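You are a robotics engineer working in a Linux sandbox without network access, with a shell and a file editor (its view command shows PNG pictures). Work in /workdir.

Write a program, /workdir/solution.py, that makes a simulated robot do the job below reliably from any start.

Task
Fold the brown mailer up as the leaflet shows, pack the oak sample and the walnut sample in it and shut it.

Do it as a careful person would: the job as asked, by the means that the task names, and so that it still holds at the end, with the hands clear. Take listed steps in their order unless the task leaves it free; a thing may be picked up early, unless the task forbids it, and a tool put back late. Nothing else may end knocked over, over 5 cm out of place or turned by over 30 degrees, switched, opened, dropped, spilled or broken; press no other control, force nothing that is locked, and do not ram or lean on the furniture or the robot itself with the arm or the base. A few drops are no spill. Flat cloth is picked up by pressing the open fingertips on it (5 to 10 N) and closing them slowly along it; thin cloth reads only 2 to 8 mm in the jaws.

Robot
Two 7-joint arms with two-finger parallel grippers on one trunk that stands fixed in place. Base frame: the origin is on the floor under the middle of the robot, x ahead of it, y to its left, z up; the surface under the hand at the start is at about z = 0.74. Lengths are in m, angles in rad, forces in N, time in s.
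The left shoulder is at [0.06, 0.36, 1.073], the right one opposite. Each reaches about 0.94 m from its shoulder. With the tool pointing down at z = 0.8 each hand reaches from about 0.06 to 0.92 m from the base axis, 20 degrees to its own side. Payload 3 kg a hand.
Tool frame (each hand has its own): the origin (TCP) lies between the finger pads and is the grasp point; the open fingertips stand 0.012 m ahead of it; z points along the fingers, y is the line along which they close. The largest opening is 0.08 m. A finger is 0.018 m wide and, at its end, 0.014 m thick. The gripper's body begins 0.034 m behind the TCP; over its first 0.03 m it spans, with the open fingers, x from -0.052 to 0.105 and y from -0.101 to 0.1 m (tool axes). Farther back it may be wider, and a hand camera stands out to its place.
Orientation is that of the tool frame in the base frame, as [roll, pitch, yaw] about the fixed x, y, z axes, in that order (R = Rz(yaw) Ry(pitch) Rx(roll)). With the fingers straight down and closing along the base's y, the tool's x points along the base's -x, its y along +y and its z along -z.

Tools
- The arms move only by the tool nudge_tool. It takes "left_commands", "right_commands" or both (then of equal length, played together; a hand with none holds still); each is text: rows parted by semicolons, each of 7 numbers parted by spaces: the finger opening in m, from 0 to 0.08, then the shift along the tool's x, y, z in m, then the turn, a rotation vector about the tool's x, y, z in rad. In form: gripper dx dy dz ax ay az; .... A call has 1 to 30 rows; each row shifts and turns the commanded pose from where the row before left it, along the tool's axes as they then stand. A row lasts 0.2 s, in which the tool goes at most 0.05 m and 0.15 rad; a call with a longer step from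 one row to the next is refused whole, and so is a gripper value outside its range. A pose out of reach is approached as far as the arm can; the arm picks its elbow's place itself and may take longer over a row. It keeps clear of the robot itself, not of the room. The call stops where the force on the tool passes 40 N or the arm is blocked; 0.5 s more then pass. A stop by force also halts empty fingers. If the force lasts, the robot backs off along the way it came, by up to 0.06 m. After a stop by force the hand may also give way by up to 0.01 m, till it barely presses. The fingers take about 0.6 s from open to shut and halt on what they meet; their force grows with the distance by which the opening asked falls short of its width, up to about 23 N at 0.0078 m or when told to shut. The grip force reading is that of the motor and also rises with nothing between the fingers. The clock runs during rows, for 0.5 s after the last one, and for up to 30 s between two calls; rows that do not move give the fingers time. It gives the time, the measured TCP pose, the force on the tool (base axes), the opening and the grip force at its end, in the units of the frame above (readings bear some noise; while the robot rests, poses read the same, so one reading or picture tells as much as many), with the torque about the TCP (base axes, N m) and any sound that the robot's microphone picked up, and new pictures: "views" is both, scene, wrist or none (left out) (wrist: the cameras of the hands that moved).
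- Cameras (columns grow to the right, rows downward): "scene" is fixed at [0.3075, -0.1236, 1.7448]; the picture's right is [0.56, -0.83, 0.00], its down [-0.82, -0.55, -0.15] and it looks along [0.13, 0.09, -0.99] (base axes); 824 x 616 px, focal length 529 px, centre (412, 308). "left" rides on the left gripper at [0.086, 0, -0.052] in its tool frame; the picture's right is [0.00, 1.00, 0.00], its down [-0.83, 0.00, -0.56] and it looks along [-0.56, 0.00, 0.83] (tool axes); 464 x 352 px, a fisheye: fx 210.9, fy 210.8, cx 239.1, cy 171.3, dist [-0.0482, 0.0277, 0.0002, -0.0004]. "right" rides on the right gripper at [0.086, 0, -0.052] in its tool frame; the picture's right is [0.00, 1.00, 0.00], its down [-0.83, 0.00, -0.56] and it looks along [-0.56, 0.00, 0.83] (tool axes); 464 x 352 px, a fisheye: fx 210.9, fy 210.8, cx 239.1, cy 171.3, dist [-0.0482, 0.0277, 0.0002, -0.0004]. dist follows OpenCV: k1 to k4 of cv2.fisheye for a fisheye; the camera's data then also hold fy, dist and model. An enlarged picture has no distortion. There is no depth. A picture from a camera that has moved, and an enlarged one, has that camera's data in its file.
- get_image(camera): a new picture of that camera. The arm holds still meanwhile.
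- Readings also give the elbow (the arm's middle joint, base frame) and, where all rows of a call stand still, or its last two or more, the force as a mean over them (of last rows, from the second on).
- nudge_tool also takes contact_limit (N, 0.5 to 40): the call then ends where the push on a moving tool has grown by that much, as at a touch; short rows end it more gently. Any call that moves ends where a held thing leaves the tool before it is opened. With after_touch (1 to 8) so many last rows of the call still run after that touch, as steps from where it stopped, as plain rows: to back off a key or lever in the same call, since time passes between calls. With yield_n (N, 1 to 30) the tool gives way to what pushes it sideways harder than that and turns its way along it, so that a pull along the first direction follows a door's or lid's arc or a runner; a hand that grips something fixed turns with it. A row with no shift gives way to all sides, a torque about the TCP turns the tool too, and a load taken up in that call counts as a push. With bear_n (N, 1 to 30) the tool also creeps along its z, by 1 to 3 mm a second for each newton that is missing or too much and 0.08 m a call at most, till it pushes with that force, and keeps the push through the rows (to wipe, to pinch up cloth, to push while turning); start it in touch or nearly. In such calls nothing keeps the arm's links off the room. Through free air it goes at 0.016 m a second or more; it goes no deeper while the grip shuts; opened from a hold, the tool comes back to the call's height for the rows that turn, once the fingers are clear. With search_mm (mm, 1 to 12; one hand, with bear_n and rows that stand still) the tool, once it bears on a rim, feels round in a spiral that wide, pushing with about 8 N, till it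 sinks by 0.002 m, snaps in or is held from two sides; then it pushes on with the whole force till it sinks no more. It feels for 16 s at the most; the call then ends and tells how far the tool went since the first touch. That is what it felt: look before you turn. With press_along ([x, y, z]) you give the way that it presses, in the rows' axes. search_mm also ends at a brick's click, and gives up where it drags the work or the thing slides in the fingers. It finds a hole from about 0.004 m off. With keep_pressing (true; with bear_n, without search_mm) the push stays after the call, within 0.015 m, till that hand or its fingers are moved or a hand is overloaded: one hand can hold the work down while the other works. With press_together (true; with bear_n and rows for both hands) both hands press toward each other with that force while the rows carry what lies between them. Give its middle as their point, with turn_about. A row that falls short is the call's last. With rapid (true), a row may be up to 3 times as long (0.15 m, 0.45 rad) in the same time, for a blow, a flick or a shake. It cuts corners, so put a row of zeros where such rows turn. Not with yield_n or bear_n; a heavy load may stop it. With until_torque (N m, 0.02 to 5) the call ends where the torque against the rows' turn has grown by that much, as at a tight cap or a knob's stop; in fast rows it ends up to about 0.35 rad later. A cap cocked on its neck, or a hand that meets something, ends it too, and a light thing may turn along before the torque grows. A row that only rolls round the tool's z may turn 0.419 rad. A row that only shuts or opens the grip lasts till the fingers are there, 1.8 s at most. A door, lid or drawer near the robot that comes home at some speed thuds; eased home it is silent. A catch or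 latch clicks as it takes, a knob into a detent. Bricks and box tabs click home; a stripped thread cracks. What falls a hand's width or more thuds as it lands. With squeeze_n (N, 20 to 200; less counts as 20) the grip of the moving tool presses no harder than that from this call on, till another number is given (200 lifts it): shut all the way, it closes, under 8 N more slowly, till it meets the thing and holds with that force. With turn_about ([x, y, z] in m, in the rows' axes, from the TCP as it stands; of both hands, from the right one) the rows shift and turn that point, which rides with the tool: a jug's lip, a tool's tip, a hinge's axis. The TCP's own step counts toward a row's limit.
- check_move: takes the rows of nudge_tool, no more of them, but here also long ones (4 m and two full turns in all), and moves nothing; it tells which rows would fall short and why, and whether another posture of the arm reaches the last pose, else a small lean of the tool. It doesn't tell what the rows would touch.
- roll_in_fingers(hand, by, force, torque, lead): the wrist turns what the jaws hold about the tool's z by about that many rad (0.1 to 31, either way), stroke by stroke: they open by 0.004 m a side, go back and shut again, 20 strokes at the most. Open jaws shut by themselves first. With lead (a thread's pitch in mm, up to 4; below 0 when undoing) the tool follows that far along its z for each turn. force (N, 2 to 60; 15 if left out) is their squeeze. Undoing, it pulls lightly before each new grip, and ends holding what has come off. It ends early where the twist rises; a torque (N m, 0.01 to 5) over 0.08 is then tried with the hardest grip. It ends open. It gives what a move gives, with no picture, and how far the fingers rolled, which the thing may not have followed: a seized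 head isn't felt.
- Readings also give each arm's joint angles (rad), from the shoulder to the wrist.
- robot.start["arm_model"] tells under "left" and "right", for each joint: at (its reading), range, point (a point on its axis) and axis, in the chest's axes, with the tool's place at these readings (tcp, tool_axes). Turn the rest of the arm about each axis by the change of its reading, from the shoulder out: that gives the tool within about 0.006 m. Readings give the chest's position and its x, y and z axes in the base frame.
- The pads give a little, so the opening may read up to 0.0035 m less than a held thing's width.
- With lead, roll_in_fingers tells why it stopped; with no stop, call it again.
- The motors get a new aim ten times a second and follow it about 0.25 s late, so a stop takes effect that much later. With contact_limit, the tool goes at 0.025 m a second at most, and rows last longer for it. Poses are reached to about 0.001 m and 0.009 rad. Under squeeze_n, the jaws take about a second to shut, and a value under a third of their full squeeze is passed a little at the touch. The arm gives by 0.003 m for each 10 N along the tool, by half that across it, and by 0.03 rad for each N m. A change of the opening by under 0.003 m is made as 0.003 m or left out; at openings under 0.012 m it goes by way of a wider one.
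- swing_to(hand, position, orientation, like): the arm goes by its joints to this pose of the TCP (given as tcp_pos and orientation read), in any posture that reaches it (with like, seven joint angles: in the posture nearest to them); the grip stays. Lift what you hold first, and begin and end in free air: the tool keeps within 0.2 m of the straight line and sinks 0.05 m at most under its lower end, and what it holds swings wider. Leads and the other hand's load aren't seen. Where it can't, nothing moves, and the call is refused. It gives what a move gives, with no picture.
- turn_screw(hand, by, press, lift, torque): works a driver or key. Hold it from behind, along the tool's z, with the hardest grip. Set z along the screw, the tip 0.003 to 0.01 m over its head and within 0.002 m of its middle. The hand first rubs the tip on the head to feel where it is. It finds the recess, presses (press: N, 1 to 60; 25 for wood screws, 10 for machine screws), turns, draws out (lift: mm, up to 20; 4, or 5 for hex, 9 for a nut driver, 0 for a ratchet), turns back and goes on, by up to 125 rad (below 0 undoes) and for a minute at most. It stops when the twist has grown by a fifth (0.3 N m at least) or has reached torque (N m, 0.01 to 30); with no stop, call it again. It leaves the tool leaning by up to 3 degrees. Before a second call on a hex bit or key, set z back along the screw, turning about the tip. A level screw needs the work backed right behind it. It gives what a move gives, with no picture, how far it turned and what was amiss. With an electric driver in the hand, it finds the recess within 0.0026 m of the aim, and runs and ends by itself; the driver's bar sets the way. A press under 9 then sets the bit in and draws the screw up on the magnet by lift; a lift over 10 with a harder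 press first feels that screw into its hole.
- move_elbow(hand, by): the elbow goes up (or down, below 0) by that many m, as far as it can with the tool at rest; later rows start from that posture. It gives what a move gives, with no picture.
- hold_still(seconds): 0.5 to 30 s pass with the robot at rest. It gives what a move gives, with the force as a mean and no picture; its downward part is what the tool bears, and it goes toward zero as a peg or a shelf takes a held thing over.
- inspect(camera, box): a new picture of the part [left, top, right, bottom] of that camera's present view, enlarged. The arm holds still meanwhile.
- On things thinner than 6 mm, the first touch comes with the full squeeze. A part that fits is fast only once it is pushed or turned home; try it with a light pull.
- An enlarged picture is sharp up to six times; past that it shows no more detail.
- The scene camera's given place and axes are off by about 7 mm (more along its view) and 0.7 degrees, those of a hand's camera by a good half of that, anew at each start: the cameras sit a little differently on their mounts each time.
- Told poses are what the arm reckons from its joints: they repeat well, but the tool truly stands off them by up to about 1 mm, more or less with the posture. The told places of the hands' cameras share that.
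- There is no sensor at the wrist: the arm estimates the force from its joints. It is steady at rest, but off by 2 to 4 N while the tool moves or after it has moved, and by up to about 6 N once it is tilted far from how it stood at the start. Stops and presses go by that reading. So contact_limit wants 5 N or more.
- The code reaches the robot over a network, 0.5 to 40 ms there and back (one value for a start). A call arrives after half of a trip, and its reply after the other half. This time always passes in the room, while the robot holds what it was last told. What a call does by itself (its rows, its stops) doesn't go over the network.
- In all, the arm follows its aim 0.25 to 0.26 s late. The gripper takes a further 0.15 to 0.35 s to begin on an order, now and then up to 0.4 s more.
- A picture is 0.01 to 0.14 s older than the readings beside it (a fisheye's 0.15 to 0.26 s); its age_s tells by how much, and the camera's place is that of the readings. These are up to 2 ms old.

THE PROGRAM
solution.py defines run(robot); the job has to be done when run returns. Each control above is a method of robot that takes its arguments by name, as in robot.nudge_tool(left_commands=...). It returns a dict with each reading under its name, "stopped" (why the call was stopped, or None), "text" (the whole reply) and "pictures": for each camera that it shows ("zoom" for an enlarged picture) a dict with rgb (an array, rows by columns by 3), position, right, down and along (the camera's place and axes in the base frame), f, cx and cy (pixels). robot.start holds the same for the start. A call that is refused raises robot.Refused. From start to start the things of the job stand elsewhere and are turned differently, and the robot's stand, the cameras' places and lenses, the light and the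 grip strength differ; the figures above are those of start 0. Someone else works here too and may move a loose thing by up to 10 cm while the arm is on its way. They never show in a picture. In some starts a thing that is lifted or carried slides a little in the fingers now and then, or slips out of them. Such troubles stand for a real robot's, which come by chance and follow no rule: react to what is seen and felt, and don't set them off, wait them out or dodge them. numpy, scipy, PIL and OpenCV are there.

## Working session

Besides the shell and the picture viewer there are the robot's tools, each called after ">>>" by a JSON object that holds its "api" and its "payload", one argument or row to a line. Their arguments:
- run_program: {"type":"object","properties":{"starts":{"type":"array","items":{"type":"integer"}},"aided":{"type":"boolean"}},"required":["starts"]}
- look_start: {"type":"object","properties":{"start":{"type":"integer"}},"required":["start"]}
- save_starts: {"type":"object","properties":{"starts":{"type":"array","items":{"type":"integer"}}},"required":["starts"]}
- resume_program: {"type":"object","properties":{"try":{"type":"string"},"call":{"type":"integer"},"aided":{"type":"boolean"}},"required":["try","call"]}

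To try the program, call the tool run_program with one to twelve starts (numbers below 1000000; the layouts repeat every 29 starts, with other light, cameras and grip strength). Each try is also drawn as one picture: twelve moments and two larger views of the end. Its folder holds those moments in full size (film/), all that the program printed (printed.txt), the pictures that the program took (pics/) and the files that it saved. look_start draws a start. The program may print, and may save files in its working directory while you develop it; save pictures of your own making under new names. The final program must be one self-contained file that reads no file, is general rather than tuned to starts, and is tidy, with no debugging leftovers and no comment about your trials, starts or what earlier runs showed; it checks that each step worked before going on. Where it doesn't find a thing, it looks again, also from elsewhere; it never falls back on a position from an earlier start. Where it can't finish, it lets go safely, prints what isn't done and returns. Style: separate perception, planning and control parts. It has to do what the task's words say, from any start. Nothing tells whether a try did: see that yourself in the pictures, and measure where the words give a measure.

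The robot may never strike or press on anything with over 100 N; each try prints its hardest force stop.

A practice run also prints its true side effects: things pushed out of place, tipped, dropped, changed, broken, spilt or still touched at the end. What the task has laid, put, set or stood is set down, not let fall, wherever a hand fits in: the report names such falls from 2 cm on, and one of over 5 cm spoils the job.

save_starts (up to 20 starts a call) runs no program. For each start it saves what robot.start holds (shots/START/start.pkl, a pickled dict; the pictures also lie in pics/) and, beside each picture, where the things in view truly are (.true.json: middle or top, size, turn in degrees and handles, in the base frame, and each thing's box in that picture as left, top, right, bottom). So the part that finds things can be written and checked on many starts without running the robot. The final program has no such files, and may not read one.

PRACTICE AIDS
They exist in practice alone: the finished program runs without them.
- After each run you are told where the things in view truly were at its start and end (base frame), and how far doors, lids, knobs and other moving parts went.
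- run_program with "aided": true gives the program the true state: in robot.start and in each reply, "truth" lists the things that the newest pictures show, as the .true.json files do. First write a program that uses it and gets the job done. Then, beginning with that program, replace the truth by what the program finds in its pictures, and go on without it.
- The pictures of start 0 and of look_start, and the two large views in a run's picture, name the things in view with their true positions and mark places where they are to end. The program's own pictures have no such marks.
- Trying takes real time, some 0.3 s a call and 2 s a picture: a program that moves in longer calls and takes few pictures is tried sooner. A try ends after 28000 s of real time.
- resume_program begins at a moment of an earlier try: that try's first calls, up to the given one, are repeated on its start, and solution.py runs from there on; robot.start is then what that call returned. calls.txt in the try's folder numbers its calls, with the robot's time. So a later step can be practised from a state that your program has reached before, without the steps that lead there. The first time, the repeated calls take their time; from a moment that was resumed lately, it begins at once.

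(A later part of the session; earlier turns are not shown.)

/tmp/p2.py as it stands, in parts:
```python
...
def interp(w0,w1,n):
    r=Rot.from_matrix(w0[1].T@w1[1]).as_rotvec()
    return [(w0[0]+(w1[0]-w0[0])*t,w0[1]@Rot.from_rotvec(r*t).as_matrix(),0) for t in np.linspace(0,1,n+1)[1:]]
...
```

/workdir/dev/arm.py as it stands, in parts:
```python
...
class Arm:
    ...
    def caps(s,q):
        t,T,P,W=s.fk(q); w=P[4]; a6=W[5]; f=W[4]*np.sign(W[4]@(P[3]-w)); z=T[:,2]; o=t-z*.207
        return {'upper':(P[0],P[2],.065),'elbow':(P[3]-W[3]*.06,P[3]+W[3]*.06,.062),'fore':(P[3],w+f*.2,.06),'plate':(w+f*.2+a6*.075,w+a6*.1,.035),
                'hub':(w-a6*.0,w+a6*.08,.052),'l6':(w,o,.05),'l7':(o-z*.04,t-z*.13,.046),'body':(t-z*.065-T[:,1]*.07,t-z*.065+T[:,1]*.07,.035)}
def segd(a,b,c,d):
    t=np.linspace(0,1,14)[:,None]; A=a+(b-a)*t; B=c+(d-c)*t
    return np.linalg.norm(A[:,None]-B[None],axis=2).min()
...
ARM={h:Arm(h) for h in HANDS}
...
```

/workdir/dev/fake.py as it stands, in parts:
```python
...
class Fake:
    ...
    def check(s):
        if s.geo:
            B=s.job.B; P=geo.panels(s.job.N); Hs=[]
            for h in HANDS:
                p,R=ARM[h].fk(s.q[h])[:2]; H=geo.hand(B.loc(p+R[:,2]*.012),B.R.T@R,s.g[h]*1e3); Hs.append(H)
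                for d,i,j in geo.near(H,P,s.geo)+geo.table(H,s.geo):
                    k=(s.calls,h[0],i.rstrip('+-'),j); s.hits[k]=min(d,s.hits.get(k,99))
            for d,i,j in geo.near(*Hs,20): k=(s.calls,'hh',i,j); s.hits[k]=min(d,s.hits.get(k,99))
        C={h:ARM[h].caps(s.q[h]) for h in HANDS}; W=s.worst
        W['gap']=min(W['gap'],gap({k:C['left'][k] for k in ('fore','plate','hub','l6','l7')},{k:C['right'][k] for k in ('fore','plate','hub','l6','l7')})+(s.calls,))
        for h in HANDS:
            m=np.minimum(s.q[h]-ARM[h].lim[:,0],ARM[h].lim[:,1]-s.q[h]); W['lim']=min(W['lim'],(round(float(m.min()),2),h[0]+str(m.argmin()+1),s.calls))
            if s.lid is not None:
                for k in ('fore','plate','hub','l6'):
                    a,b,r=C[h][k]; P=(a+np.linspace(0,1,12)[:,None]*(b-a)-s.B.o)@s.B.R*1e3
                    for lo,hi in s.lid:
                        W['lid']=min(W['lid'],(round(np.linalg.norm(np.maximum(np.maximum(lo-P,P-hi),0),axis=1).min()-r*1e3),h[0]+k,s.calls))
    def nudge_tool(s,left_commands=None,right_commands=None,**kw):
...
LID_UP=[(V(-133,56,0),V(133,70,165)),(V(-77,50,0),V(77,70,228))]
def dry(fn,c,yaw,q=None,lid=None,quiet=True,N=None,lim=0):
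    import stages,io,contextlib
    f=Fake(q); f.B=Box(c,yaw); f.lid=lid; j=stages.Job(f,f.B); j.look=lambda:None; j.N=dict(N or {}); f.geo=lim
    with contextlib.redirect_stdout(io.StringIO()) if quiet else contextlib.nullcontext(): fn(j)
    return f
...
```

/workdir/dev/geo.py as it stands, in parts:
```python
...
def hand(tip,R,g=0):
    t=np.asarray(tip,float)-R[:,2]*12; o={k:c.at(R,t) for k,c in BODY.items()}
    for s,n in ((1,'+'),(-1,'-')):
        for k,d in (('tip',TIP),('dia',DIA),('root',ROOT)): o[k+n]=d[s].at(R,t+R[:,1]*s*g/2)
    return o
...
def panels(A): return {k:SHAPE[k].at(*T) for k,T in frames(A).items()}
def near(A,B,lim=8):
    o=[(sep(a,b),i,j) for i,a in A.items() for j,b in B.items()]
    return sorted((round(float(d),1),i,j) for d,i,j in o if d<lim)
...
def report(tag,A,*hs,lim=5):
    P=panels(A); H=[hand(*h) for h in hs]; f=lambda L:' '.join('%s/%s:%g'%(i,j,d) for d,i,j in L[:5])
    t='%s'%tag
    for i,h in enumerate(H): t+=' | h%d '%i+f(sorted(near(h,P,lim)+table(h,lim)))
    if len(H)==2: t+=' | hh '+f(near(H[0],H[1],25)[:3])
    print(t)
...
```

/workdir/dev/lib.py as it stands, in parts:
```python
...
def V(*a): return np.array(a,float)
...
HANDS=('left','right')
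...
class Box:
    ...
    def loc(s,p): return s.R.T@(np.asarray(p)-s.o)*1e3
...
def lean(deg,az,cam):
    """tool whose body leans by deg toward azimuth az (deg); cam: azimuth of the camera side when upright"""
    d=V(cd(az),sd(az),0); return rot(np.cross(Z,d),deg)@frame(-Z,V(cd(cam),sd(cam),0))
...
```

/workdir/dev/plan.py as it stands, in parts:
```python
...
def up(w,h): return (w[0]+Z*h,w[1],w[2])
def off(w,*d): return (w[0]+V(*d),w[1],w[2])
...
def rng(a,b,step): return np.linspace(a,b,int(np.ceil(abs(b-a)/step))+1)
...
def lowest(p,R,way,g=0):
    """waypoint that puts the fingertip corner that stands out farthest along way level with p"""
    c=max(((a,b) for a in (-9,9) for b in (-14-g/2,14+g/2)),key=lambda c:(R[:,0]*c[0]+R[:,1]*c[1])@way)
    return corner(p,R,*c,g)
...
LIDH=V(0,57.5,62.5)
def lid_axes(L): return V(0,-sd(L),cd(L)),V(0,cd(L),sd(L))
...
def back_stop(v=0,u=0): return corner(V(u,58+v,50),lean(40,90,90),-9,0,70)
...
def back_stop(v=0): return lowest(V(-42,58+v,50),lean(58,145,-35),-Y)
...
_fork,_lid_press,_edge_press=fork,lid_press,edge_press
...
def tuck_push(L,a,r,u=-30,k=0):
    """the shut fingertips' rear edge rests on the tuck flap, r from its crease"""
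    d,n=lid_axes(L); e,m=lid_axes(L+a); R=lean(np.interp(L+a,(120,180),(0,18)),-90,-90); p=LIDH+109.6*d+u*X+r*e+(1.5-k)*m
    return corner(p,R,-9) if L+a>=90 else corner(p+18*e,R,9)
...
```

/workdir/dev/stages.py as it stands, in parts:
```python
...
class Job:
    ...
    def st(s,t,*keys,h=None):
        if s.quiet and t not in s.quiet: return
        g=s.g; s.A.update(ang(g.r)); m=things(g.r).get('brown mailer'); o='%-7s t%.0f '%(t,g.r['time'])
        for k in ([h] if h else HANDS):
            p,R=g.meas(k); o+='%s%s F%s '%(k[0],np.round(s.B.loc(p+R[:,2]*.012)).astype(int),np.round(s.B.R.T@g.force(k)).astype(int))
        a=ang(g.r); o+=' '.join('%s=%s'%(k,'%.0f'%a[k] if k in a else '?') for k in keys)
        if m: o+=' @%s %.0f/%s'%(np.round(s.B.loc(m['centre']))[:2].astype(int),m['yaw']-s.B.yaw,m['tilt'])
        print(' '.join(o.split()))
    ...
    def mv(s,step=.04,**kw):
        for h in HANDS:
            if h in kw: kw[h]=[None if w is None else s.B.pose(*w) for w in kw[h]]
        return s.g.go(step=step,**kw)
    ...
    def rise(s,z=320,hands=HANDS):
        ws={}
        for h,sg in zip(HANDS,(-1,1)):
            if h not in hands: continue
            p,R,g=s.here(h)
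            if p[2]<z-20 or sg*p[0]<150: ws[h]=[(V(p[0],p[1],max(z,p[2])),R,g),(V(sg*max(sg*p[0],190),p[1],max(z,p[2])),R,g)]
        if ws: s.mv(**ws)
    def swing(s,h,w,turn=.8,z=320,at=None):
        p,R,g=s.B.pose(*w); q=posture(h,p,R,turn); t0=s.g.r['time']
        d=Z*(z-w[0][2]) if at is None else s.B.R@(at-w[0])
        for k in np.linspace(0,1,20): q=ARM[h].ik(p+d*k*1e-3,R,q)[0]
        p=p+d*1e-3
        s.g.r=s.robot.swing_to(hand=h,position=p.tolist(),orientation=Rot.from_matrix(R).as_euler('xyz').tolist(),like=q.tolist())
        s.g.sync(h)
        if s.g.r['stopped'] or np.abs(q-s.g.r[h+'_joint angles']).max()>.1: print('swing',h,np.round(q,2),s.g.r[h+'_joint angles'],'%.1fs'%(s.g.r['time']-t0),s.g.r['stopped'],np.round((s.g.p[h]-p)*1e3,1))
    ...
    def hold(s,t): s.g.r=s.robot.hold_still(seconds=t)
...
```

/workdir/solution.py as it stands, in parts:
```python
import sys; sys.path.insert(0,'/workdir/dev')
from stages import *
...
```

View /tmp/m.png

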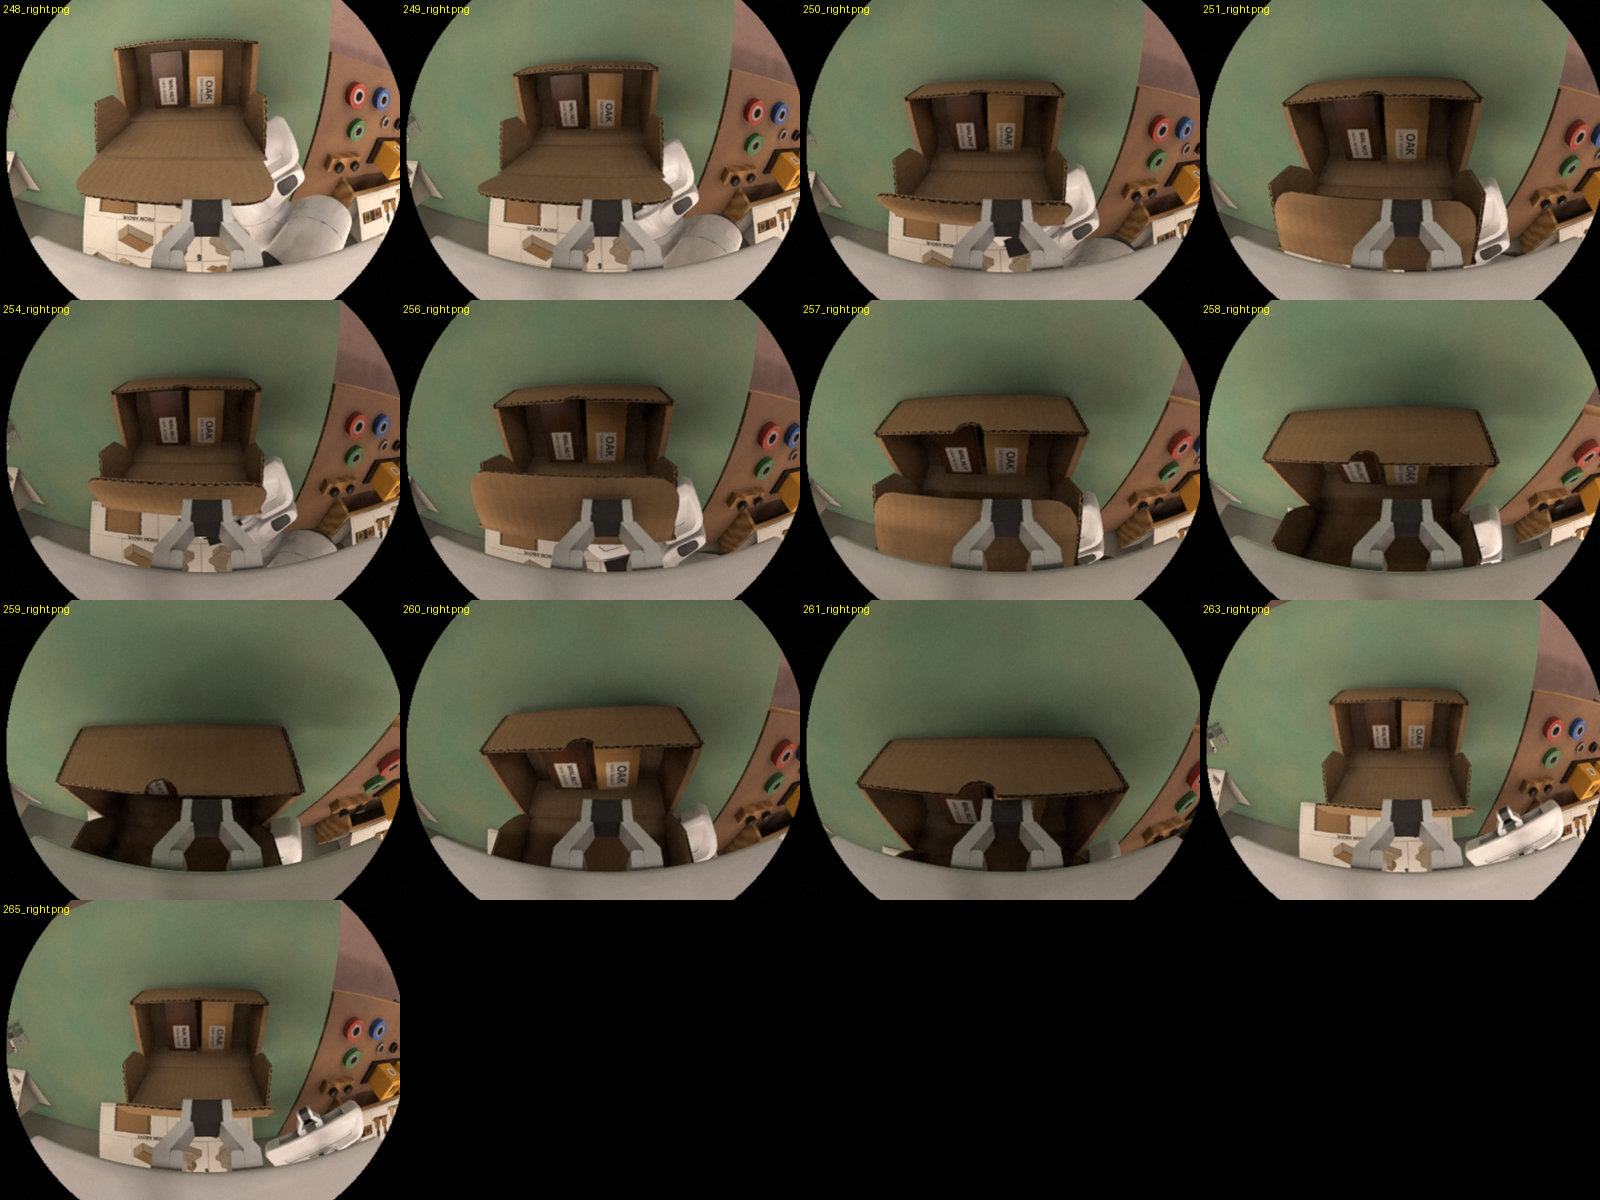

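```bash
cd /workdir; cat >> dev/plan.py <<'E'
def fork(L,a,lam,g,u=0): return _fork(L,a,lam,g,30,u)
def lid_press(L,lam,g,u=0): return _lid_press(L,lam,g,30,u)
def edge_press(L,a,u=0):
    d,n=lid_axes(L); e,m=lid_axes(L+a)
    return (LIDH+109.6*d+u*X+53.9*e+1.5*m,lean(0,0,-90),0) if L+a<90 else tuck_push(L,a,44.9,u)
E
cat > /tmp/t.py <<'E'
import sys; sys.path.insert(0,'/workdir/dev')
from plan import *; import geo
base=dict(fw=90,bw=90,rfe=90,lfe=90,rbe=90,lbe=90,row=90,low=90,rwt=85,lwt=85,riw=95,liw=95,rlw=89,llw=89)
S=back_stop(0)
for L,a,lam,g in ((13,66,0,50),(20,88,0,46),(27,100,0,42),(35,114,0,35),(45,114,11,35),(55,114,21,35),(62,114,28,35),(68,114,32,35)):
    geo.report((L,a),dict(base,lid=L,tf=a),S,fork(L,a,lam,g),lim=3)
for L,a in ((69,102),(80,95),(90,90)): geo.report((L,a),dict(base,lid=L,tf=a),S,lid_press(L,32,66),lim=3)
E
python /tmp/t.py
```

```text
Traceback (most recent call last):
  File "/tmp/t.py", line 6, in <module>
    geo.report((L,a),dict(base,lid=L,tf=a),S,fork(L,a,lam,g),lim=3)
    ~~~~~~~~~~^^^^^^^^^^^^^^^^^^^^^^^^^^^^^^^^^^^^^^^^^^^^^^^^^^^^^
  File "/workdir/dev/geo.py", line 70, in report
    t='%s'%tag
      ~~~~^~~~
TypeError: not all arguments converted during string formatting
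```

```bash
cd /workdir; sed -i "s/t='%s'%tag/t=str(tag)/" dev/geo.py; python /tmp/t.py
```

```text
(13, 66) | h0 tip+/bw:-0 | h1 tip+/tf:0.2 | hh 
(20, 88) | h0 tip+/bw:-0 | h1 tip+/tf:-0.3 | hh 
(27, 100) | h0 tip+/bw:-0 | h1 tip+/tf:-0.6 | hh cam/body:13.6
(35, 114) | h0 tip+/bw:-0 | h1 tip+/tf:-0.9 tip-/lid:-0 | hh cam/body:0.5 strut/body:20.5
(45, 114) | h0 tip+/bw:-0 | h1 tip+/tf:-0.9 tip-/lid:0.2 | hh cam/body:17.5
(55, 114) | h0 tip+/bw:-0 | h1 tip+/tf:-1 tip-/lid:0.1 | hh 
(62, 114) | h0 tip+/bw:-0 | h1 tip+/tf:-1 tip-/lid:-0 | hh 
(68, 114) | h0 tip+/bw:-0 | h1 tip+/tf:-1 tip-/lid:-0.8 | hh 
(69, 102) | h0 tip+/bw:-0 | h1 tip-/lid:0.4 | hh 
(80, 95) | h0 tip+/bw:-0 | h1 tip-/lid:0.2 | hh 
(90, 90) | h0 tip+/bw:-0 | h1 tip-/lid:-0 | hh 
```

```bash
cd /workdir; cat > /tmp/t.py <<'E'
import sys; sys.path.insert(0,'/workdir/dev')
from plan import *; import geo
from arm import *
base=dict(fw=90,bw=90,rfe=90,lfe=90,rbe=90,lbe=90,row=90,low=90,rwt=85,lwt=85,riw=95,liw=95,rlw=89,llw=89)
W=[fork(*p,u=0) for p in ((27,100,0,42),(35,114,0,35),(45,114,11,35))]
Hs=[geo.hand(*w) for w in W]; P=geo.panels(dict(base,lid=9))
out=[]
for ln in (50,56,62,68):
  for az in (115,128,140):
    for dc in (-60,-40,-20,0,20,40,60):
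        S=lowest(V(-30,58,48),lean(ln,az,az-180+dc),-Y); H=geo.hand(*S)
        hh=min((geo.near(H,h,60) or [(60,)])[0][0] for h in Hs)
        bx=min([d for d,i,j in geo.near(H,P,30) if not i.startswith(('tip','dia','root'))] or [30]); tb=min(c.v[:,2].min() for c in H.values()); vm=max(c.v[:,1].max() for k,c in H.items() if k!='l6')
        out.append((min(hh,bx+8,tb),ln,az,dc,hh,bx,round(tb),round(vm)))
for o in sorted(out)[::-1][:14]: print(o)
E
python /tmp/t.py
```

```text
(13.4, 62, 115, -20, 13.4, 7.1, 18, 235)
(np.float64(11.218540946790412), 68, 115, -20, 18.9, 15.6, 11, 240)
(np.float64(11.218540946790405), 68, 128, -20, 22.7, 5.2, 11, 229)
(8.8, 68, 128, 0, 8.8, 3.9, 11, 230)
(6.8, 62, 128, -20, 15.5, -1.2, 18, 225)
(6.3, 56, 115, -20, 8.2, -1.7, 26, 229)
(3.6, 68, 115, 0, 3.6, 15.5, 11, 240)
(3.0, 62, 128, 20, 3.0, -1.2, 10, 225)
(2.8, 68, 140, 0, 14.6, -5.2, 11, 220)
(2.8, 68, 140, -20, 25.6, -5.2, 11, 213)
(2.6, 62, 115, 20, 2.6, 8.7, 10, 237)
(2.4, 62, 140, 0, 2.4, -4.4, 19, 219)
(np.float64(2.3393054116014085), 68, 115, 20, 7.2, 13.3, 2, 240)
(np.float64(2.3393054116013943), 68, 128, 20, 12.2, 3.2, 2, 228)
```

```bash
cd /workdir; cat > /tmp/t.py <<'E'
import sys; sys.path.insert(0,'/workdir/dev')
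from plan import *; import geo
base=dict(fw=90,bw=90,rfe=90,lfe=90,rbe=90,lbe=90,row=90,low=90,rwt=85,lwt=85,riw=95,liw=95,rlw=89,llw=89)
W=[fork(*p,u=-40) for p in ((27,100,0,42),(35,114,0,35),(45,114,11,35),(68,114,32,35))]+[lid_press(90,32,66,-40),edge_press(16,115,-35)]
Hs=[geo.hand(*w) for w in W]; Ps=[geo.panels(dict(base,lid=l)) for l in (6,30)]
out=[]
for ln in (40,46,52):
  for az in (115,130,145):
   for dc in (-15,0,15):
    for u in (-50,-60,-70):
        S=lowest(V(u,58,48),lean(ln,az,az+dc),-Y,80); H=geo.hand(*S)
        hh=min((geo.near(H,h,60) or [(60,)])[0][0] for h in Hs)
        bx=min([d for P in Ps for d,i,j in geo.near(H,P,30) if not i.startswith(('tip','dia','root'))] or [30]); tb=min(c.v[:,2].min() for c in H.values()); vm=max(c.v[:,1].max() for k,c in H.items() if k!='l6')
        rt=min([d for d,i,j in geo.near(H,Ps[0],30) if i.startswith('root')] or [30])
        out.append((round(min(hh-10,bx,tb-5),1),ln,az,dc,u,hh,bx,rt,round(tb),round(vm)))
for o in sorted(out)[::-1][:24]: print(o)
E
python /tmp/t.py
```

```text
(np.float64(17.8), 40, 115, 0, -70, 28.0, 17.8, 15.5, 23, 227)
(14.6, 40, 130, 0, -70, 28.0, 14.6, 12.6, 23, 230)
(np.float64(14.5), 46, 145, -15, -70, 24.8, 17.2, 8.9, 19, 229)
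(13.8, 46, 130, -15, -60, 23.8, 15.1, 12.7, 19, 226)
(13.8, 46, 130, -15, -70, 23.8, 19.9, 13.3, 19, 226)
(13.6, 40, 115, 0, -60, 27.8, 13.6, 14.8, 23, 227)
(11.9, 40, 145, 0, -70, 28.0, 11.9, 9.0, 23, 239)
(10.8, 46, 115, -15, -50, 20.8, 16.8, 17.7, 19, 226)
(10.4, 40, 145, -15, -70, 20.4, 13.2, 9.8, 30, 223)
(10.1, 46, 145, -15, -60, 24.2, 10.1, 6.7, 19, 229)
(10.0, 46, 130, -15, -50, 23.8, 10.0, 12.7, 19, 226)
(9.7, 46, 115, -15, -60, 19.7, 16.8, 17.7, 19, 226)
(9.7, 46, 115, -15, -70, 19.7, 16.8, 17.7, 19, 226)
(9.3, 40, 115, 0, -50, 27.3, 9.3, 14.8, 23, 227)
(8.2, 40, 130, 0, -60, 28.0, 8.2, 9.8, 23, 230)
(np.float64(7.4), 40, 145, 15, -70, 36.2, 9.3, 8.0, 12, 246)
(np.float64(7.4), 40, 130, 15, -70, 33.8, 11.9, 10.5, 12, 245)
(np.float64(7.4), 40, 115, 15, -60, 32.7, 9.0, 13.4, 12, 235)
(np.float64(7.4), 40, 115, 15, -70, 33.8, 14.8, 13.4, 12, 235)
(6.7, 40, 130, -15, -60, 16.7, 11.3, 11.2, 30, 219)
(6.7, 40, 130, -15, -70, 16.7, 14.1, 13.5, 30, 219)
(6.5, 40, 130, -15, -50, 16.7, 6.5, 11.2, 30, 219)
(6.2, 40, 145, -15, -60, 17.6, 6.2, 5.3, 30, 223)
(np.float64(6.0), 46, 145, 0, -60, 31.3, 8.0, 5.5, 11, 243)
```

```bash
cd /workdir; cat >> dev/plan.py <<'E'
def back_stop(v=0): return lowest(V(-64,58+v,48),lean(41,135,133),-Y,80)
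def fork(L,a,lam,g,u=-30): return _fork(L,a,lam,g,30,u)
def lid_press(L,lam,g,u=-30): return _lid_press(L,lam,g,30,u)
_ep=edge_press
def edge_press(L,a): return _ep(L,a,-30)
E
cat >> dev/stages.py <<'E'
    def shut(s,h='right',L0=9,top=118,a=115,g=35):
        K=('lid','tf','llw','rlw','bw'); S=back_stop(0)
        s.rise(); s.swing('left',S,.8,at=V(-210,80,320)); s.mv(left=[off(S,-70,30,80),off(S,-15,20,15),off(S,0,8,0)]); s.mv(left=[S],step=.004); w=edge_press(L0,0); s.swing('right',w,.6); s.mv(right=[up(w,30),up(w,8)])
        s.mv(right=[up(w,5),up(w,-1.5)],step=.002,views='wrist'); s.st('at',*K)
        Lof=lambda a:np.interp(a,(0,8,20,70),(L0,L0+3,L0+5,L0+7))
        s.mv(right=[up(edge_press(Lof(t),t),-1.5) for t in rng(4,top,4)],step=.006,views='wrist'); s.st('top',*K,h=h)
        s.hold(5)
        s.mv(right=[edge_press(Lof(t),t) for t in rng(top-6,58,8)]+[up(edge_press(Lof(58),58),15)],step=.012,views='wrist'); s.st('rel',*K)
        L0,a0=13,68; w=fork(L0,a0,0,50); s.mv(right=[up(w,25),up(w,8)],views='wrist'); s.st('over',*K,h=h)
        path=lambda P:[fork(*p) for A,B in zip(P,P[1:]) for p in np.linspace(A,B,4)[1:]]
        for P in (((L0,a0,0,50),(L0+3,76,0,48),(20,88,0,46)),((20,88,0,46),(27,100,0,42)),((27,100,0,42),(35,a,0,g)),((35,a,0,g),(45,a,11,g)),((45,a,11,g),(55,a,21,g)),((55,a,21,g),(61,a,27,g),(68,a,32,g))):
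            s.mv(right=path(P),step=.006,views='wrist'); s.st('%d/%d'%P[-1][:2],*K,h=h)
        s.mv(right=[lid_press(69,32,g) for g in (42,48,54,60,66,66)],views='wrist'); s.st('open',*K,h=h)
        s.mv(right=[lid_press(L,32,66) for L in rng(71,93,2)],step=.004,views='wrist'); s.st('93',*K,h=h); s.hold(5)
        s.mv(right=[up(lid_press(90,32,66),10),up(lid_press(90,32,66),150)],left=[off(S,0,10,0),off(S,-100,40,100)],step=.02,views='both'); s.st('end',*K); s.hold(5); s.g.r=s.robot.nudge_tool(right_commands='0.066 0 0 0 0 0 0',views='wrist'); s.st('later',*K,h=h)
E
cat > /tmp/t.py <<'E'
import sys; sys.path.insert(0,'/workdir/dev')
from fake import *
for c in ((.5266,.1016),(.48,.05),(.55,.13)):
    f=dry(lambda j:j.shut(),c,-90,lid=LID_UP); print(c,f.worst)
E
python /tmp/t.py
```

```text
(0.5266, 0.1016) {'lim': (0.68, 'l2', 22), 'gap': (82, 'hub', 'l7', 13), 'lid': (42, 'lhub', 4), 'err': (0, 'r', 24), 'trunk': (999,)}
(0.48, 0.05) {'lim': (0.74, 'l2', 3), 'gap': (86, 'hub', 'l7', 13), 'lid': (42, 'lhub', 4), 'err': (0, 'r', 24), 'trunk': (999,)}
(0.55, 0.13) {'lim': (0.64, 'l2', 22), 'gap': (80, 'hub', 'l7', 13), 'lid': (42, 'lhub', 4), 'err': (0, 'r', 24), 'trunk': (999,)}
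```

>>> {"api": "resume_program", "payload": {
  "try": "076_start0",
  "call": 192,
  "aided": true
}}

```text
start 0: the program crashed; ended at 512 s after 5 calls; force stops 0; side effects: none; picture: runs/079_start0/film.png
truly, at the start (base frame, m): brown mailer middle [0.397, 0.05, 0.741], turned -93.0 degrees; oak sample middle [0.394, -0.258, 0.748], turned 83.0 degrees; brown mailer inside top [0.401, 0.05, 0.743], turned -93.0 degrees; walnut sample middle [0.621, -0.184, 0.748], turned -27.0 degrees; brown mailer left lid wing middle [0.576, 0.144, 0.741], turned to 0.0 degrees (shut 90.0, open 0.0); brown mailer left back ear middle [0.49, 0.159, 0.741], turned to 0.0 degrees (shut 90.0, open 0.0); brown mailer lid middle [0.569, 0.039, 0.741], turned to -0.0 degrees (shut 90.0, open 0.0); brown mailer back wall middle [0.484, 0.045, 0.741], turned to -0.0 degrees (shut 90.0, open 0.0); brown mailer tuck flap middle [0.651, 0.034, 0.741], turned to -0.0 degrees (shut 90.0, open 0.0); brown mailer left outer wall middle [0.405, 0.174, 0.741], turned to -0.0 degrees (shut 90.0, open 0.0); brown mailer left wall top middle [0.407, 0.207, 0.741], turned to 0.0 degrees (shut 90.0, open 0.0); brown mailer left inner wall middle [0.409, 0.241, 0.741], turned to 0.0 degrees (shut 90.0, open 0.0); end bracket middle [0.525, -0.438, 0.757], turned 5.0 degrees; brown mailer right lid wing middle [0.564, -0.065, 0.741], turned to 0.0 degrees (shut 90.0, open 0.0); brown mailer right back ear middle [0.476, -0.07, 0.741], turned to 0.0 degrees (shut 90.0, open 0.0); brown mailer left front ear middle [0.319, 0.17, 0.741], turned to -0.0 degrees (shut 90.0, open 0.0)
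truly, at the end (base frame, m): brown mailer middle [0.528, 0.102, 0.741], turned -92.0 degrees; oak sample middle [0.535, 0.13, 0.751], turned -2.0 degrees; brown mailer inside top [0.532, 0.102, 0.743], turned -92.0 degrees; walnut sample middle [0.533, 0.071, 0.751], turned -1.0 degrees; brown mailer back wall middle [0.584, 0.101, 0.772], turned to 89.3 degrees (shut 90.0, open 0.0); brown mailer lid middle [0.577, 0.101, 0.857], turned to 9.0 degrees (shut 90.0, open 0.0); brown mailer left lid wing middle [0.557, 0.183, 0.854], turned to 89.5 degrees (shut 90.0, open 0.0); brown mailer left inner wall middle [0.53, 0.188, 0.774], turned to 98.2 degrees (shut 90.0, open 0.0); brown mailer left wall top middle [0.53, 0.192, 0.803], turned to 81.0 degrees (shut 90.0, open 0.0); brown mailer left outer wall middle [0.53, 0.195, 0.772], turned to 89.6 degrees (shut 90.0, open 0.0); brown mailer right lid wing middle [0.552, 0.019, 0.854], turned to 88.7 degrees (shut 90.0, open 0.0); brown mailer right inner wall middle [0.525, 0.016, 0.774], turned to 98.8 degrees (shut 90.0, open 0.0); brown mailer right wall top middle [0.525, 0.012, 0.803], turned to 80.4 degrees (shut 90.0, open 0.0); brown mailer tuck flap middle [0.565, 0.101, 0.938], turned to 0.1 degrees (shut 90.0, open 0.0); brown mailer right outer wall middle [0.525, 0.009, 0.772], turned to 89.6 degrees (shut 90.0, open 0.0); brown mailer front wall middle [0.471, 0.104, 0.772], turned to 89.7 degrees (shut 90.0, open 0.0)
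truly, parts that move: brown mailer left lid wing turns from 90 (shut) to 0 (open) degrees: 0 at the start, 0 to 89.5 on the way, 89.5 at the end; brown mailer left back ear turns from 90 (shut) to 0 (open) degrees: 0 at the start, 0 to 0 on the way, 0 at the end; brown mailer lid turns from 90 (shut) to 0 (open) degrees: -0 at the start, -0 to 9 on the way, 9 at the end; brown mailer back wall turns from 90 (shut) to 0 (open) degrees: -0 at the start, -0 to 89.3 on the way, 89.3 at the end; brown mailer tuck flap turns from 90 (shut) to 0 (open) degrees: -0 at the start, -0 to 0.1 on the way, 0.1 at the end; brown mailer left outer wall turns from 90 (shut) to 0 (open) degrees: -0 at the start, -0 to 89.6 on the way, 89.6 at the end; brown mailer left wall top turns from 90 (shut) to 0 (open) degrees: 0 at the start, 0 to 81 on the way, 81 at the end; brown mailer left inner wall turns from 90 (shut) to 0 (open) degrees: 0 at the start, 0 to 98.2 on the way, 98.2 at the end
Traceback (most recent call last):
  File "solution.py", line 5, in run
    s.shut()
    ~~~~~~^^
  File "/workdir/dev/stages.py", line 305, in shut
    s.rise(); s.swing('left',S,.8,at=V(-210,80,320)); s.mv(left=[off(S,-70,30,80),off(S,-15,20,15),off(S,0,8,0)]); s.mv(left=[S],step=.004); w=edge_press(L0,0); s.swing('right',w,.6); s.mv(right=[up(w,30),up(w,8)])
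                                                                                                                                                                 ~~~~~~~^^^^^^^^^^^^^^
  File "/workdir/dev/stages.py", line 43, in swing
    s.g.r=s.robot.swing_to(hand=h,position=p.tolist(),orientation=Rot.from_matrix(R).as_euler('xyz').tolist(),like=q.tolist())
          ~~~~~~~~~~~~~~~~^^^^^^^^^^^^^^^^^^^^^^^^^^^^^^^^^^^^^^^^^^^^^^^^^^^^^^^^^^^^^^^^^^^^^^^^^^^^^^^^^^^^^^^^^^^^^^^^^^^^
Refused: it found no way there; nothing moved
```

```bash
cd /workdir; python - <<'E'
s=open('dev/stages.py').read()
a="s.rise(); s.swing('left',S,.8,at=V(-210,80,320)); s.mv(left=[off(S,-70,30,80),off(S,-15,20,15),off(S,0,8,0)]); s.mv(left=[S],step=.004); w=edge_press(L0,0); s.swing('right',w,.6); s.mv(right=[up(w,30),up(w,8)])"
b="s.rise(); w=edge_press(L0,0); s.swing('right',w,.6,at=V(190,30,320)); s.swing('left',S,.8,at=V(-210,80,320)); s.mv(left=[off(S,-70,30,80),off(S,-15,20,15),off(S,0,8,0)],right=[up(w,50),up(w,30),up(w,8)]); s.mv(left=[S],step=.004)"
assert a in s; open('dev/stages.py','w').write(s.replace(a,b))
E
python /tmp/t.py
```

```text
(0.5266, 0.1016) {'lim': (0.68, 'l2', 21), 'gap': (82, 'hub', 'l7', 12), 'lid': (42, 'lhub', 5), 'err': (0, 'r', 23), 'trunk': (999,)}
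(0.48, 0.05) {'lim': (0.74, 'l2', 4), 'gap': (86, 'hub', 'l7', 12), 'lid': (42, 'lhub', 5), 'err': (0, 'r', 23), 'trunk': (999,)}
(0.55, 0.13) {'lim': (0.64, 'l2', 21), 'gap': (80, 'hub', 'l7', 12), 'lid': (42, 'lhub', 5), 'err': (0, 'r', 23), 'trunk': (999,)}
```

>>> {"api": "resume_program", "payload": {
  "try": "076_start0",
  "call": 192,
  "aided": true
}}

```text
start 0: the program ran to its end; ended at 518 s after 5 calls; force stops 0; side effects: none; picture: runs/080_start0/film.png
truly, at the start (base frame, m): brown mailer middle [0.397, 0.05, 0.741], turned -93.0 degrees; oak sample middle [0.394, -0.258, 0.748], turned 83.0 degrees; brown mailer inside top [0.401, 0.05, 0.743], turned -93.0 degrees; walnut sample middle [0.621, -0.184, 0.748], turned -27.0 degrees; brown mailer left lid wing middle [0.576, 0.144, 0.741], turned to 0.0 degrees (shut 90.0, open 0.0); brown mailer left back ear middle [0.49, 0.159, 0.741], turned to 0.0 degrees (shut 90.0, open 0.0); brown mailer lid middle [0.569, 0.039, 0.741], turned to -0.0 degrees (shut 90.0, open 0.0); brown mailer back wall middle [0.484, 0.045, 0.741], turned to -0.0 degrees (shut 90.0, open 0.0); brown mailer tuck flap middle [0.651, 0.034, 0.741], turned to -0.0 degrees (shut 90.0, open 0.0); brown mailer left outer wall middle [0.405, 0.174, 0.741], turned to -0.0 degrees (shut 90.0, open 0.0); brown mailer left wall top middle [0.407, 0.207, 0.741], turned to 0.0 degrees (shut 90.0, open 0.0); brown mailer left inner wall middle [0.409, 0.241, 0.741], turned to 0.0 degrees (shut 90.0, open 0.0); end bracket middle [0.525, -0.438, 0.757], turned 5.0 degrees; brown mailer right lid wing middle [0.564, -0.065, 0.741], turned to 0.0 degrees (shut 90.0, open 0.0); brown mailer right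 back ear middle [0.476, -0.07, 0.741], turned to 0.0 degrees (shut 90.0, open 0.0); brown mailer left front ear middle [0.319, 0.17, 0.741], turned to -0.0 degrees (shut 90.0, open 0.0)
truly, at the end (base frame, m): brown mailer middle [0.528, 0.102, 0.741], turned -92.0 degrees; oak sample middle [0.535, 0.13, 0.751], turned -2.0 degrees; brown mailer inside top [0.532, 0.102, 0.743], turned -92.0 degrees; walnut sample middle [0.533, 0.071, 0.751], turned -1.0 degrees; brown mailer tuck flap middle [0.566, 0.101, 0.938], turned to 0.1 degrees (shut 90.0, open 0.0); brown mailer back wall middle [0.585, 0.101, 0.772], turned to 89.2 degrees (shut 90.0, open 0.0); brown mailer lid middle [0.578, 0.101, 0.857], turned to 8.8 degrees (shut 90.0, open 0.0); brown mailer left lid wing middle [0.558, 0.184, 0.854], turned to 89.5 degrees (shut 90.0, open 0.0); brown mailer left inner wall middle [0.531, 0.189, 0.774], turned to 98.2 degrees (shut 90.0, open 0.0); brown mailer left wall top middle [0.531, 0.192, 0.803], turned to 81.0 degrees (shut 90.0, open 0.0); brown mailer left outer wall middle [0.531, 0.196, 0.772], turned to 89.6 degrees (shut 90.0, open 0.0); brown mailer right lid wing middle [0.553, 0.019, 0.854], turned to 88.7 degrees (shut 90.0, open 0.0); brown mailer right inner wall middle [0.526, 0.016, 0.774], turned to 98.8 degrees (shut 90.0, open 0.0); brown mailer right wall top middle [0.526, 0.012, 0.803], turned to 80.4 degrees (shut 90.0, open 0.0); brown mailer right outer wall middle [0.525, 0.009, 0.772], turned to 89.6 degrees (shut 90.0, open 0.0); brown mailer front wall middle [0.472, 0.104, 0.772], turned to 89.7 degrees (shut 90.0, open 0.0)
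truly, parts that move: brown mailer left lid wing turns from 90 (shut) to 0 (open) degrees: 0 at the start, 0 to 89.5 on the way, 89.5 at the end; brown mailer left back ear turns from 90 (shut) to 0 (open) degrees: 0 at the start, 0 to 0 on the way, 0 at the end; brown mailer lid turns from 90 (shut) to 0 (open) degrees: -0 at the start, -0 to 8.8 on the way, 8.8 at the end; brown mailer back wall turns from 90 (shut) to 0 (open) degrees: -0 at the start, -0 to 89.2 on the way, 89.2 at the end; brown mailer tuck flap turns from 90 (shut) to 0 (open) degrees: -0 at the start, -0 to 0.1 on the way, 0.1 at the end; brown mailer left outer wall turns from 90 (shut) to 0 (open) degrees: -0 at the start, -0 to 89.6 on the way, 89.6 at the end; brown mailer left wall top turns from 90 (shut) to 0 (open) degrees: 0 at the start, 0 to 81 on the way, 81 at the end; brown mailer left inner wall turns from 90 (shut) to 0 (open) degrees: 0 at the start, 0 to 98.2 on the way, 98.2 at the end
NOTE ['left hand out of reach, approached as far as the arm can: row 1 (row 1: the arm would meet the other arm; short by 0.003 m and 0.0 rad)']
```

```bash
cd /workdir; cat runs/080_start0/calls.txt | tail -5 | cut -c1-200; cat > /tmp/t2.py <<'E'
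import sys; sys.path.insert(0,'/workdir/dev')
from fake import *
import stages
from plan import *
def f(s):
    S=back_stop(0); s.rise(); w=edge_press(9,0); s.swing('right',w,.6,at=V(190,30,320)); s.swing('left',S,.8,at=V(-210,80,320)); s.mv(left=[off(S,-70,30,80),off(S,-15,20,15),off(S,0,7,0)],right=[up(w,50),up(w,30),up(w,8)])
F=dry(f,(.5266,.1016),-91)
C={h:ARM[h].caps(F.q[h]) for h in HANDS}
print(F.q)
print(sorted((round(1e3*(segd(*a[:2],*b[:2])-a[2]-b[2])),i,j) for i,a in C['left'].items() for j,b in C['right'].items())[:8])
for h in HANDS:
    for k,(a,b,r) in C[h].items(): print(h,k,F.B.loc(a).round(),F.B.loc(b).round(),r)
E
python /tmp/t2.py
```

```text
193 502.9 s nudge_tool
194 505.9 s swing_to
195 511.4 s swing_to
196 516.2 s nudge_tool
197 517.7 s nudge_tool
{'left': array([-0.3767,  1.0457,  0.7453,  1.557 , -0.0581,  1.1443, -2.1646]), 'right': array([ 0.4117,  0.598 ,  0.4636,  1.5041, -0.2853,  1.1067,  0.9516])}
[(47, 'hub', 'body'), (49, 'l6', 'body'), (71, 'fore', 'body'), (113, 'hub', 'l7'), (115, 'l6', 'l7'), (120, 'fore', 'l7'), (123, 'l7', 'body'), (123, 'plate', 'body')]
left upper [-250. -471.  333.] [-355. -218.  491.] 0.065
left elbow [-267. -171.  474.] [-364. -167.  403.] 0.062
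left fore [-315. -169.  439.] [-255.    9.  365.] 0.06
left plate [-317.   15.  323.] [-242.  139.  184.] 0.035
left hub [-159.  131.  239.] [-225.  137.  195.] 0.052
left l6 [-159.  131.  239.] [-131.  209.  209.] 0.05
left l7 [-150.  227.  239.] [-95. 173. 151.] 0.046
left body [-116.   95.  100.] [-14. 191. 103.] 0.035
right upper [ 470. -458.  333.] [ 396. -297.  594.] 0.065
right elbow [ 376. -214.  537.] [ 297. -299.  567.] 0.062
right fore [ 337. -256.  552.] [ 187. -121.  541.] 0.06
right plate [ 144. -183.  541.] [-16. -99. 451.] 0.035
right hub [ 42. -18. 451.] [ -5. -83. 451.] 0.052
right l6 [ 42. -18. 451.] [-30.  33. 451.] 0.05
right l7 [-30.  33. 491.] [-30.  33. 374.] 0.046
right body [ 40.  33. 309.] [-100.   33.  309.] 0.035
```

View /workdir/runs/080_start0/film.png

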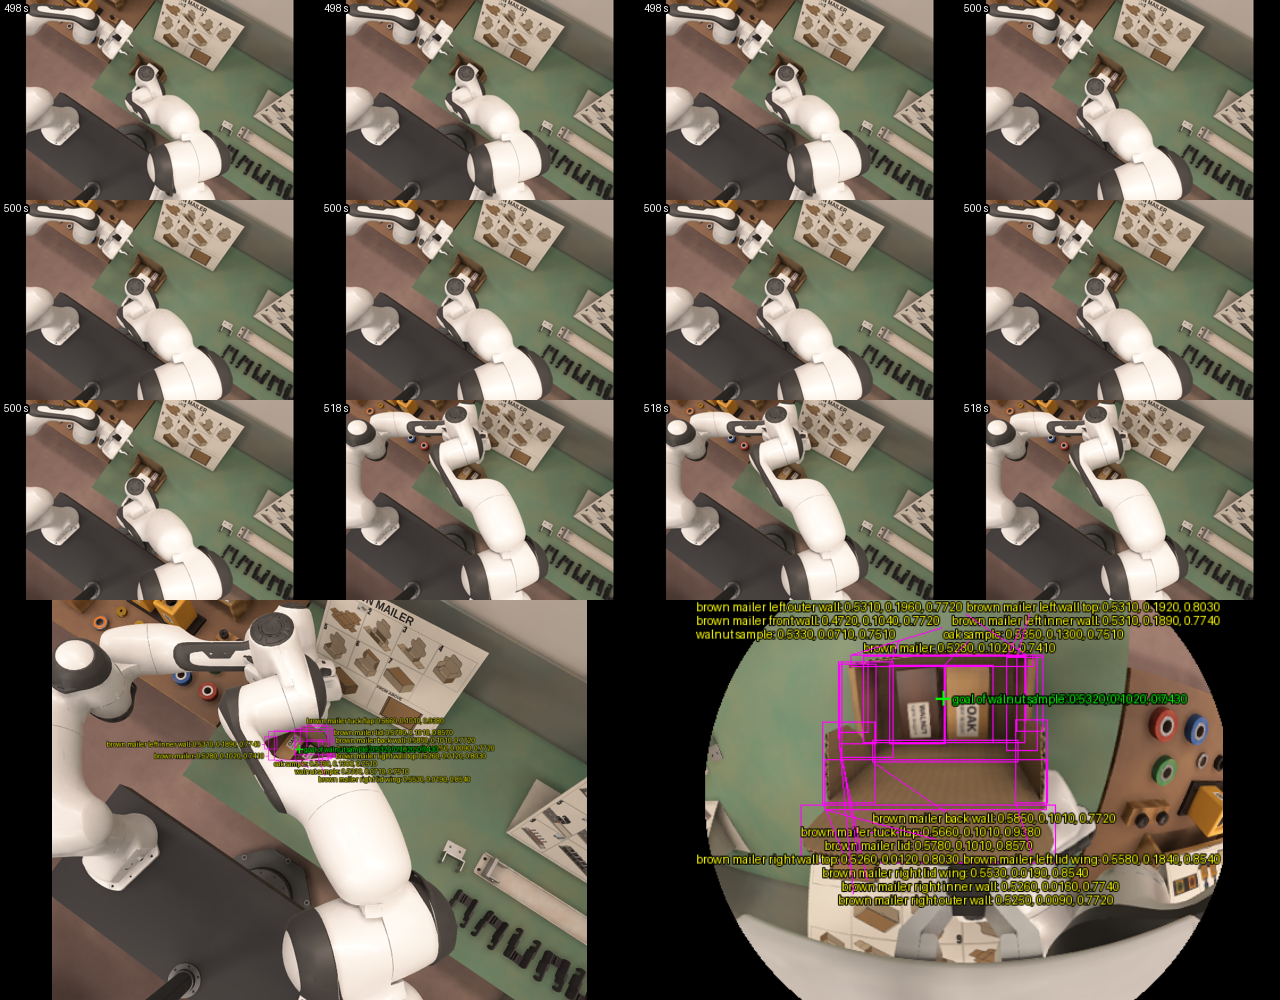

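```bash
cd /workdir; sed -i "s/('fore','plate','hub','l6','l7')/('fore','plate','hub','l6','l7','body')/g" dev/fake.py; cat >> dev/plan.py <<'E'
def back_stop(v=0): return lowest(V(-68,58+v,48),lean(44,150,140),-Y,80)
def fork(L,a,lam,g,u=-15): return _fork(L,a,lam,g,30,u)
def lid_press(L,lam,g,u=-15): return _lid_press(L,lam,g,30,u)
def edge_press(L,a): return _edge_press(L,a,-15,0)
E
python /tmp/t.py
cat > /tmp/t2.py <<'E'
import sys; sys.path.insert(0,'/workdir/dev')
from plan import *; import geo
base=dict(fw=90,bw=90,rfe=90,lfe=90,rbe=90,lbe=90,row=90,low=90,rwt=85,lwt=85,riw=95,liw=95,rlw=89,llw=89)
S=back_stop(0)
for L,a,lam,g in ((8,66,0,50),(35,114,0,35),(68,114,32,35)):
    geo.report((L,a),dict(base,lid=L,tf=a),S,fork(L,a,lam,g),lim=18)
E
python /tmp/t2.py
```

```text
(0.5266, 0.1016) {'lim': (0.69, 'l2', 4), 'gap': (70, 'body', 'body', 14), 'lid': (40, 'lhub', 5), 'err': (0, 'r', 23), 'trunk': (999,)}
(0.48, 0.05) {'lim': (0.71, 'r4', 21), 'gap': (70, 'body', 'body', 14), 'lid': (40, 'lhub', 5), 'err': (0, 'r', 23), 'trunk': (999,)}
(0.55, 0.13) {'lim': (0.66, 'l2', 4), 'gap': (70, 'body', 'body', 14), 'lid': (40, 'lhub', 5), 'err': (0, 'r', 23), 'trunk': (999,)}
(8, 66) | h0 tip-/bw:-0 dia-/bw:4.8 dia-/lid:4.8 dia-/low:6.3 tip-/lid:6.4 | h1 tip+/tf:0.3 dia+/tf:15.7 | hh 
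(35, 114) | h0 tip-/bw:-0 dia-/bw:4.8 dia-/lid:4.8 dia-/low:6.3 tip-/lid:6.9 | h1 tip+/tf:-0.9 tip-/lid:-0 dia+/tf:7.4 dia-/lid:9.2 tip+/lid:16.5 | hh 
(68, 114) | h0 tip-/bw:-0 dia-/bw:4.8 dia-/lid:5.4 dia-/low:6.3 root-/low:7.2 | h1 tip+/tf:-1 tip-/lid:-0.8 tip+/fw:4.3 dia+/tf:7 dia-/lid:8.6 | hh 
```

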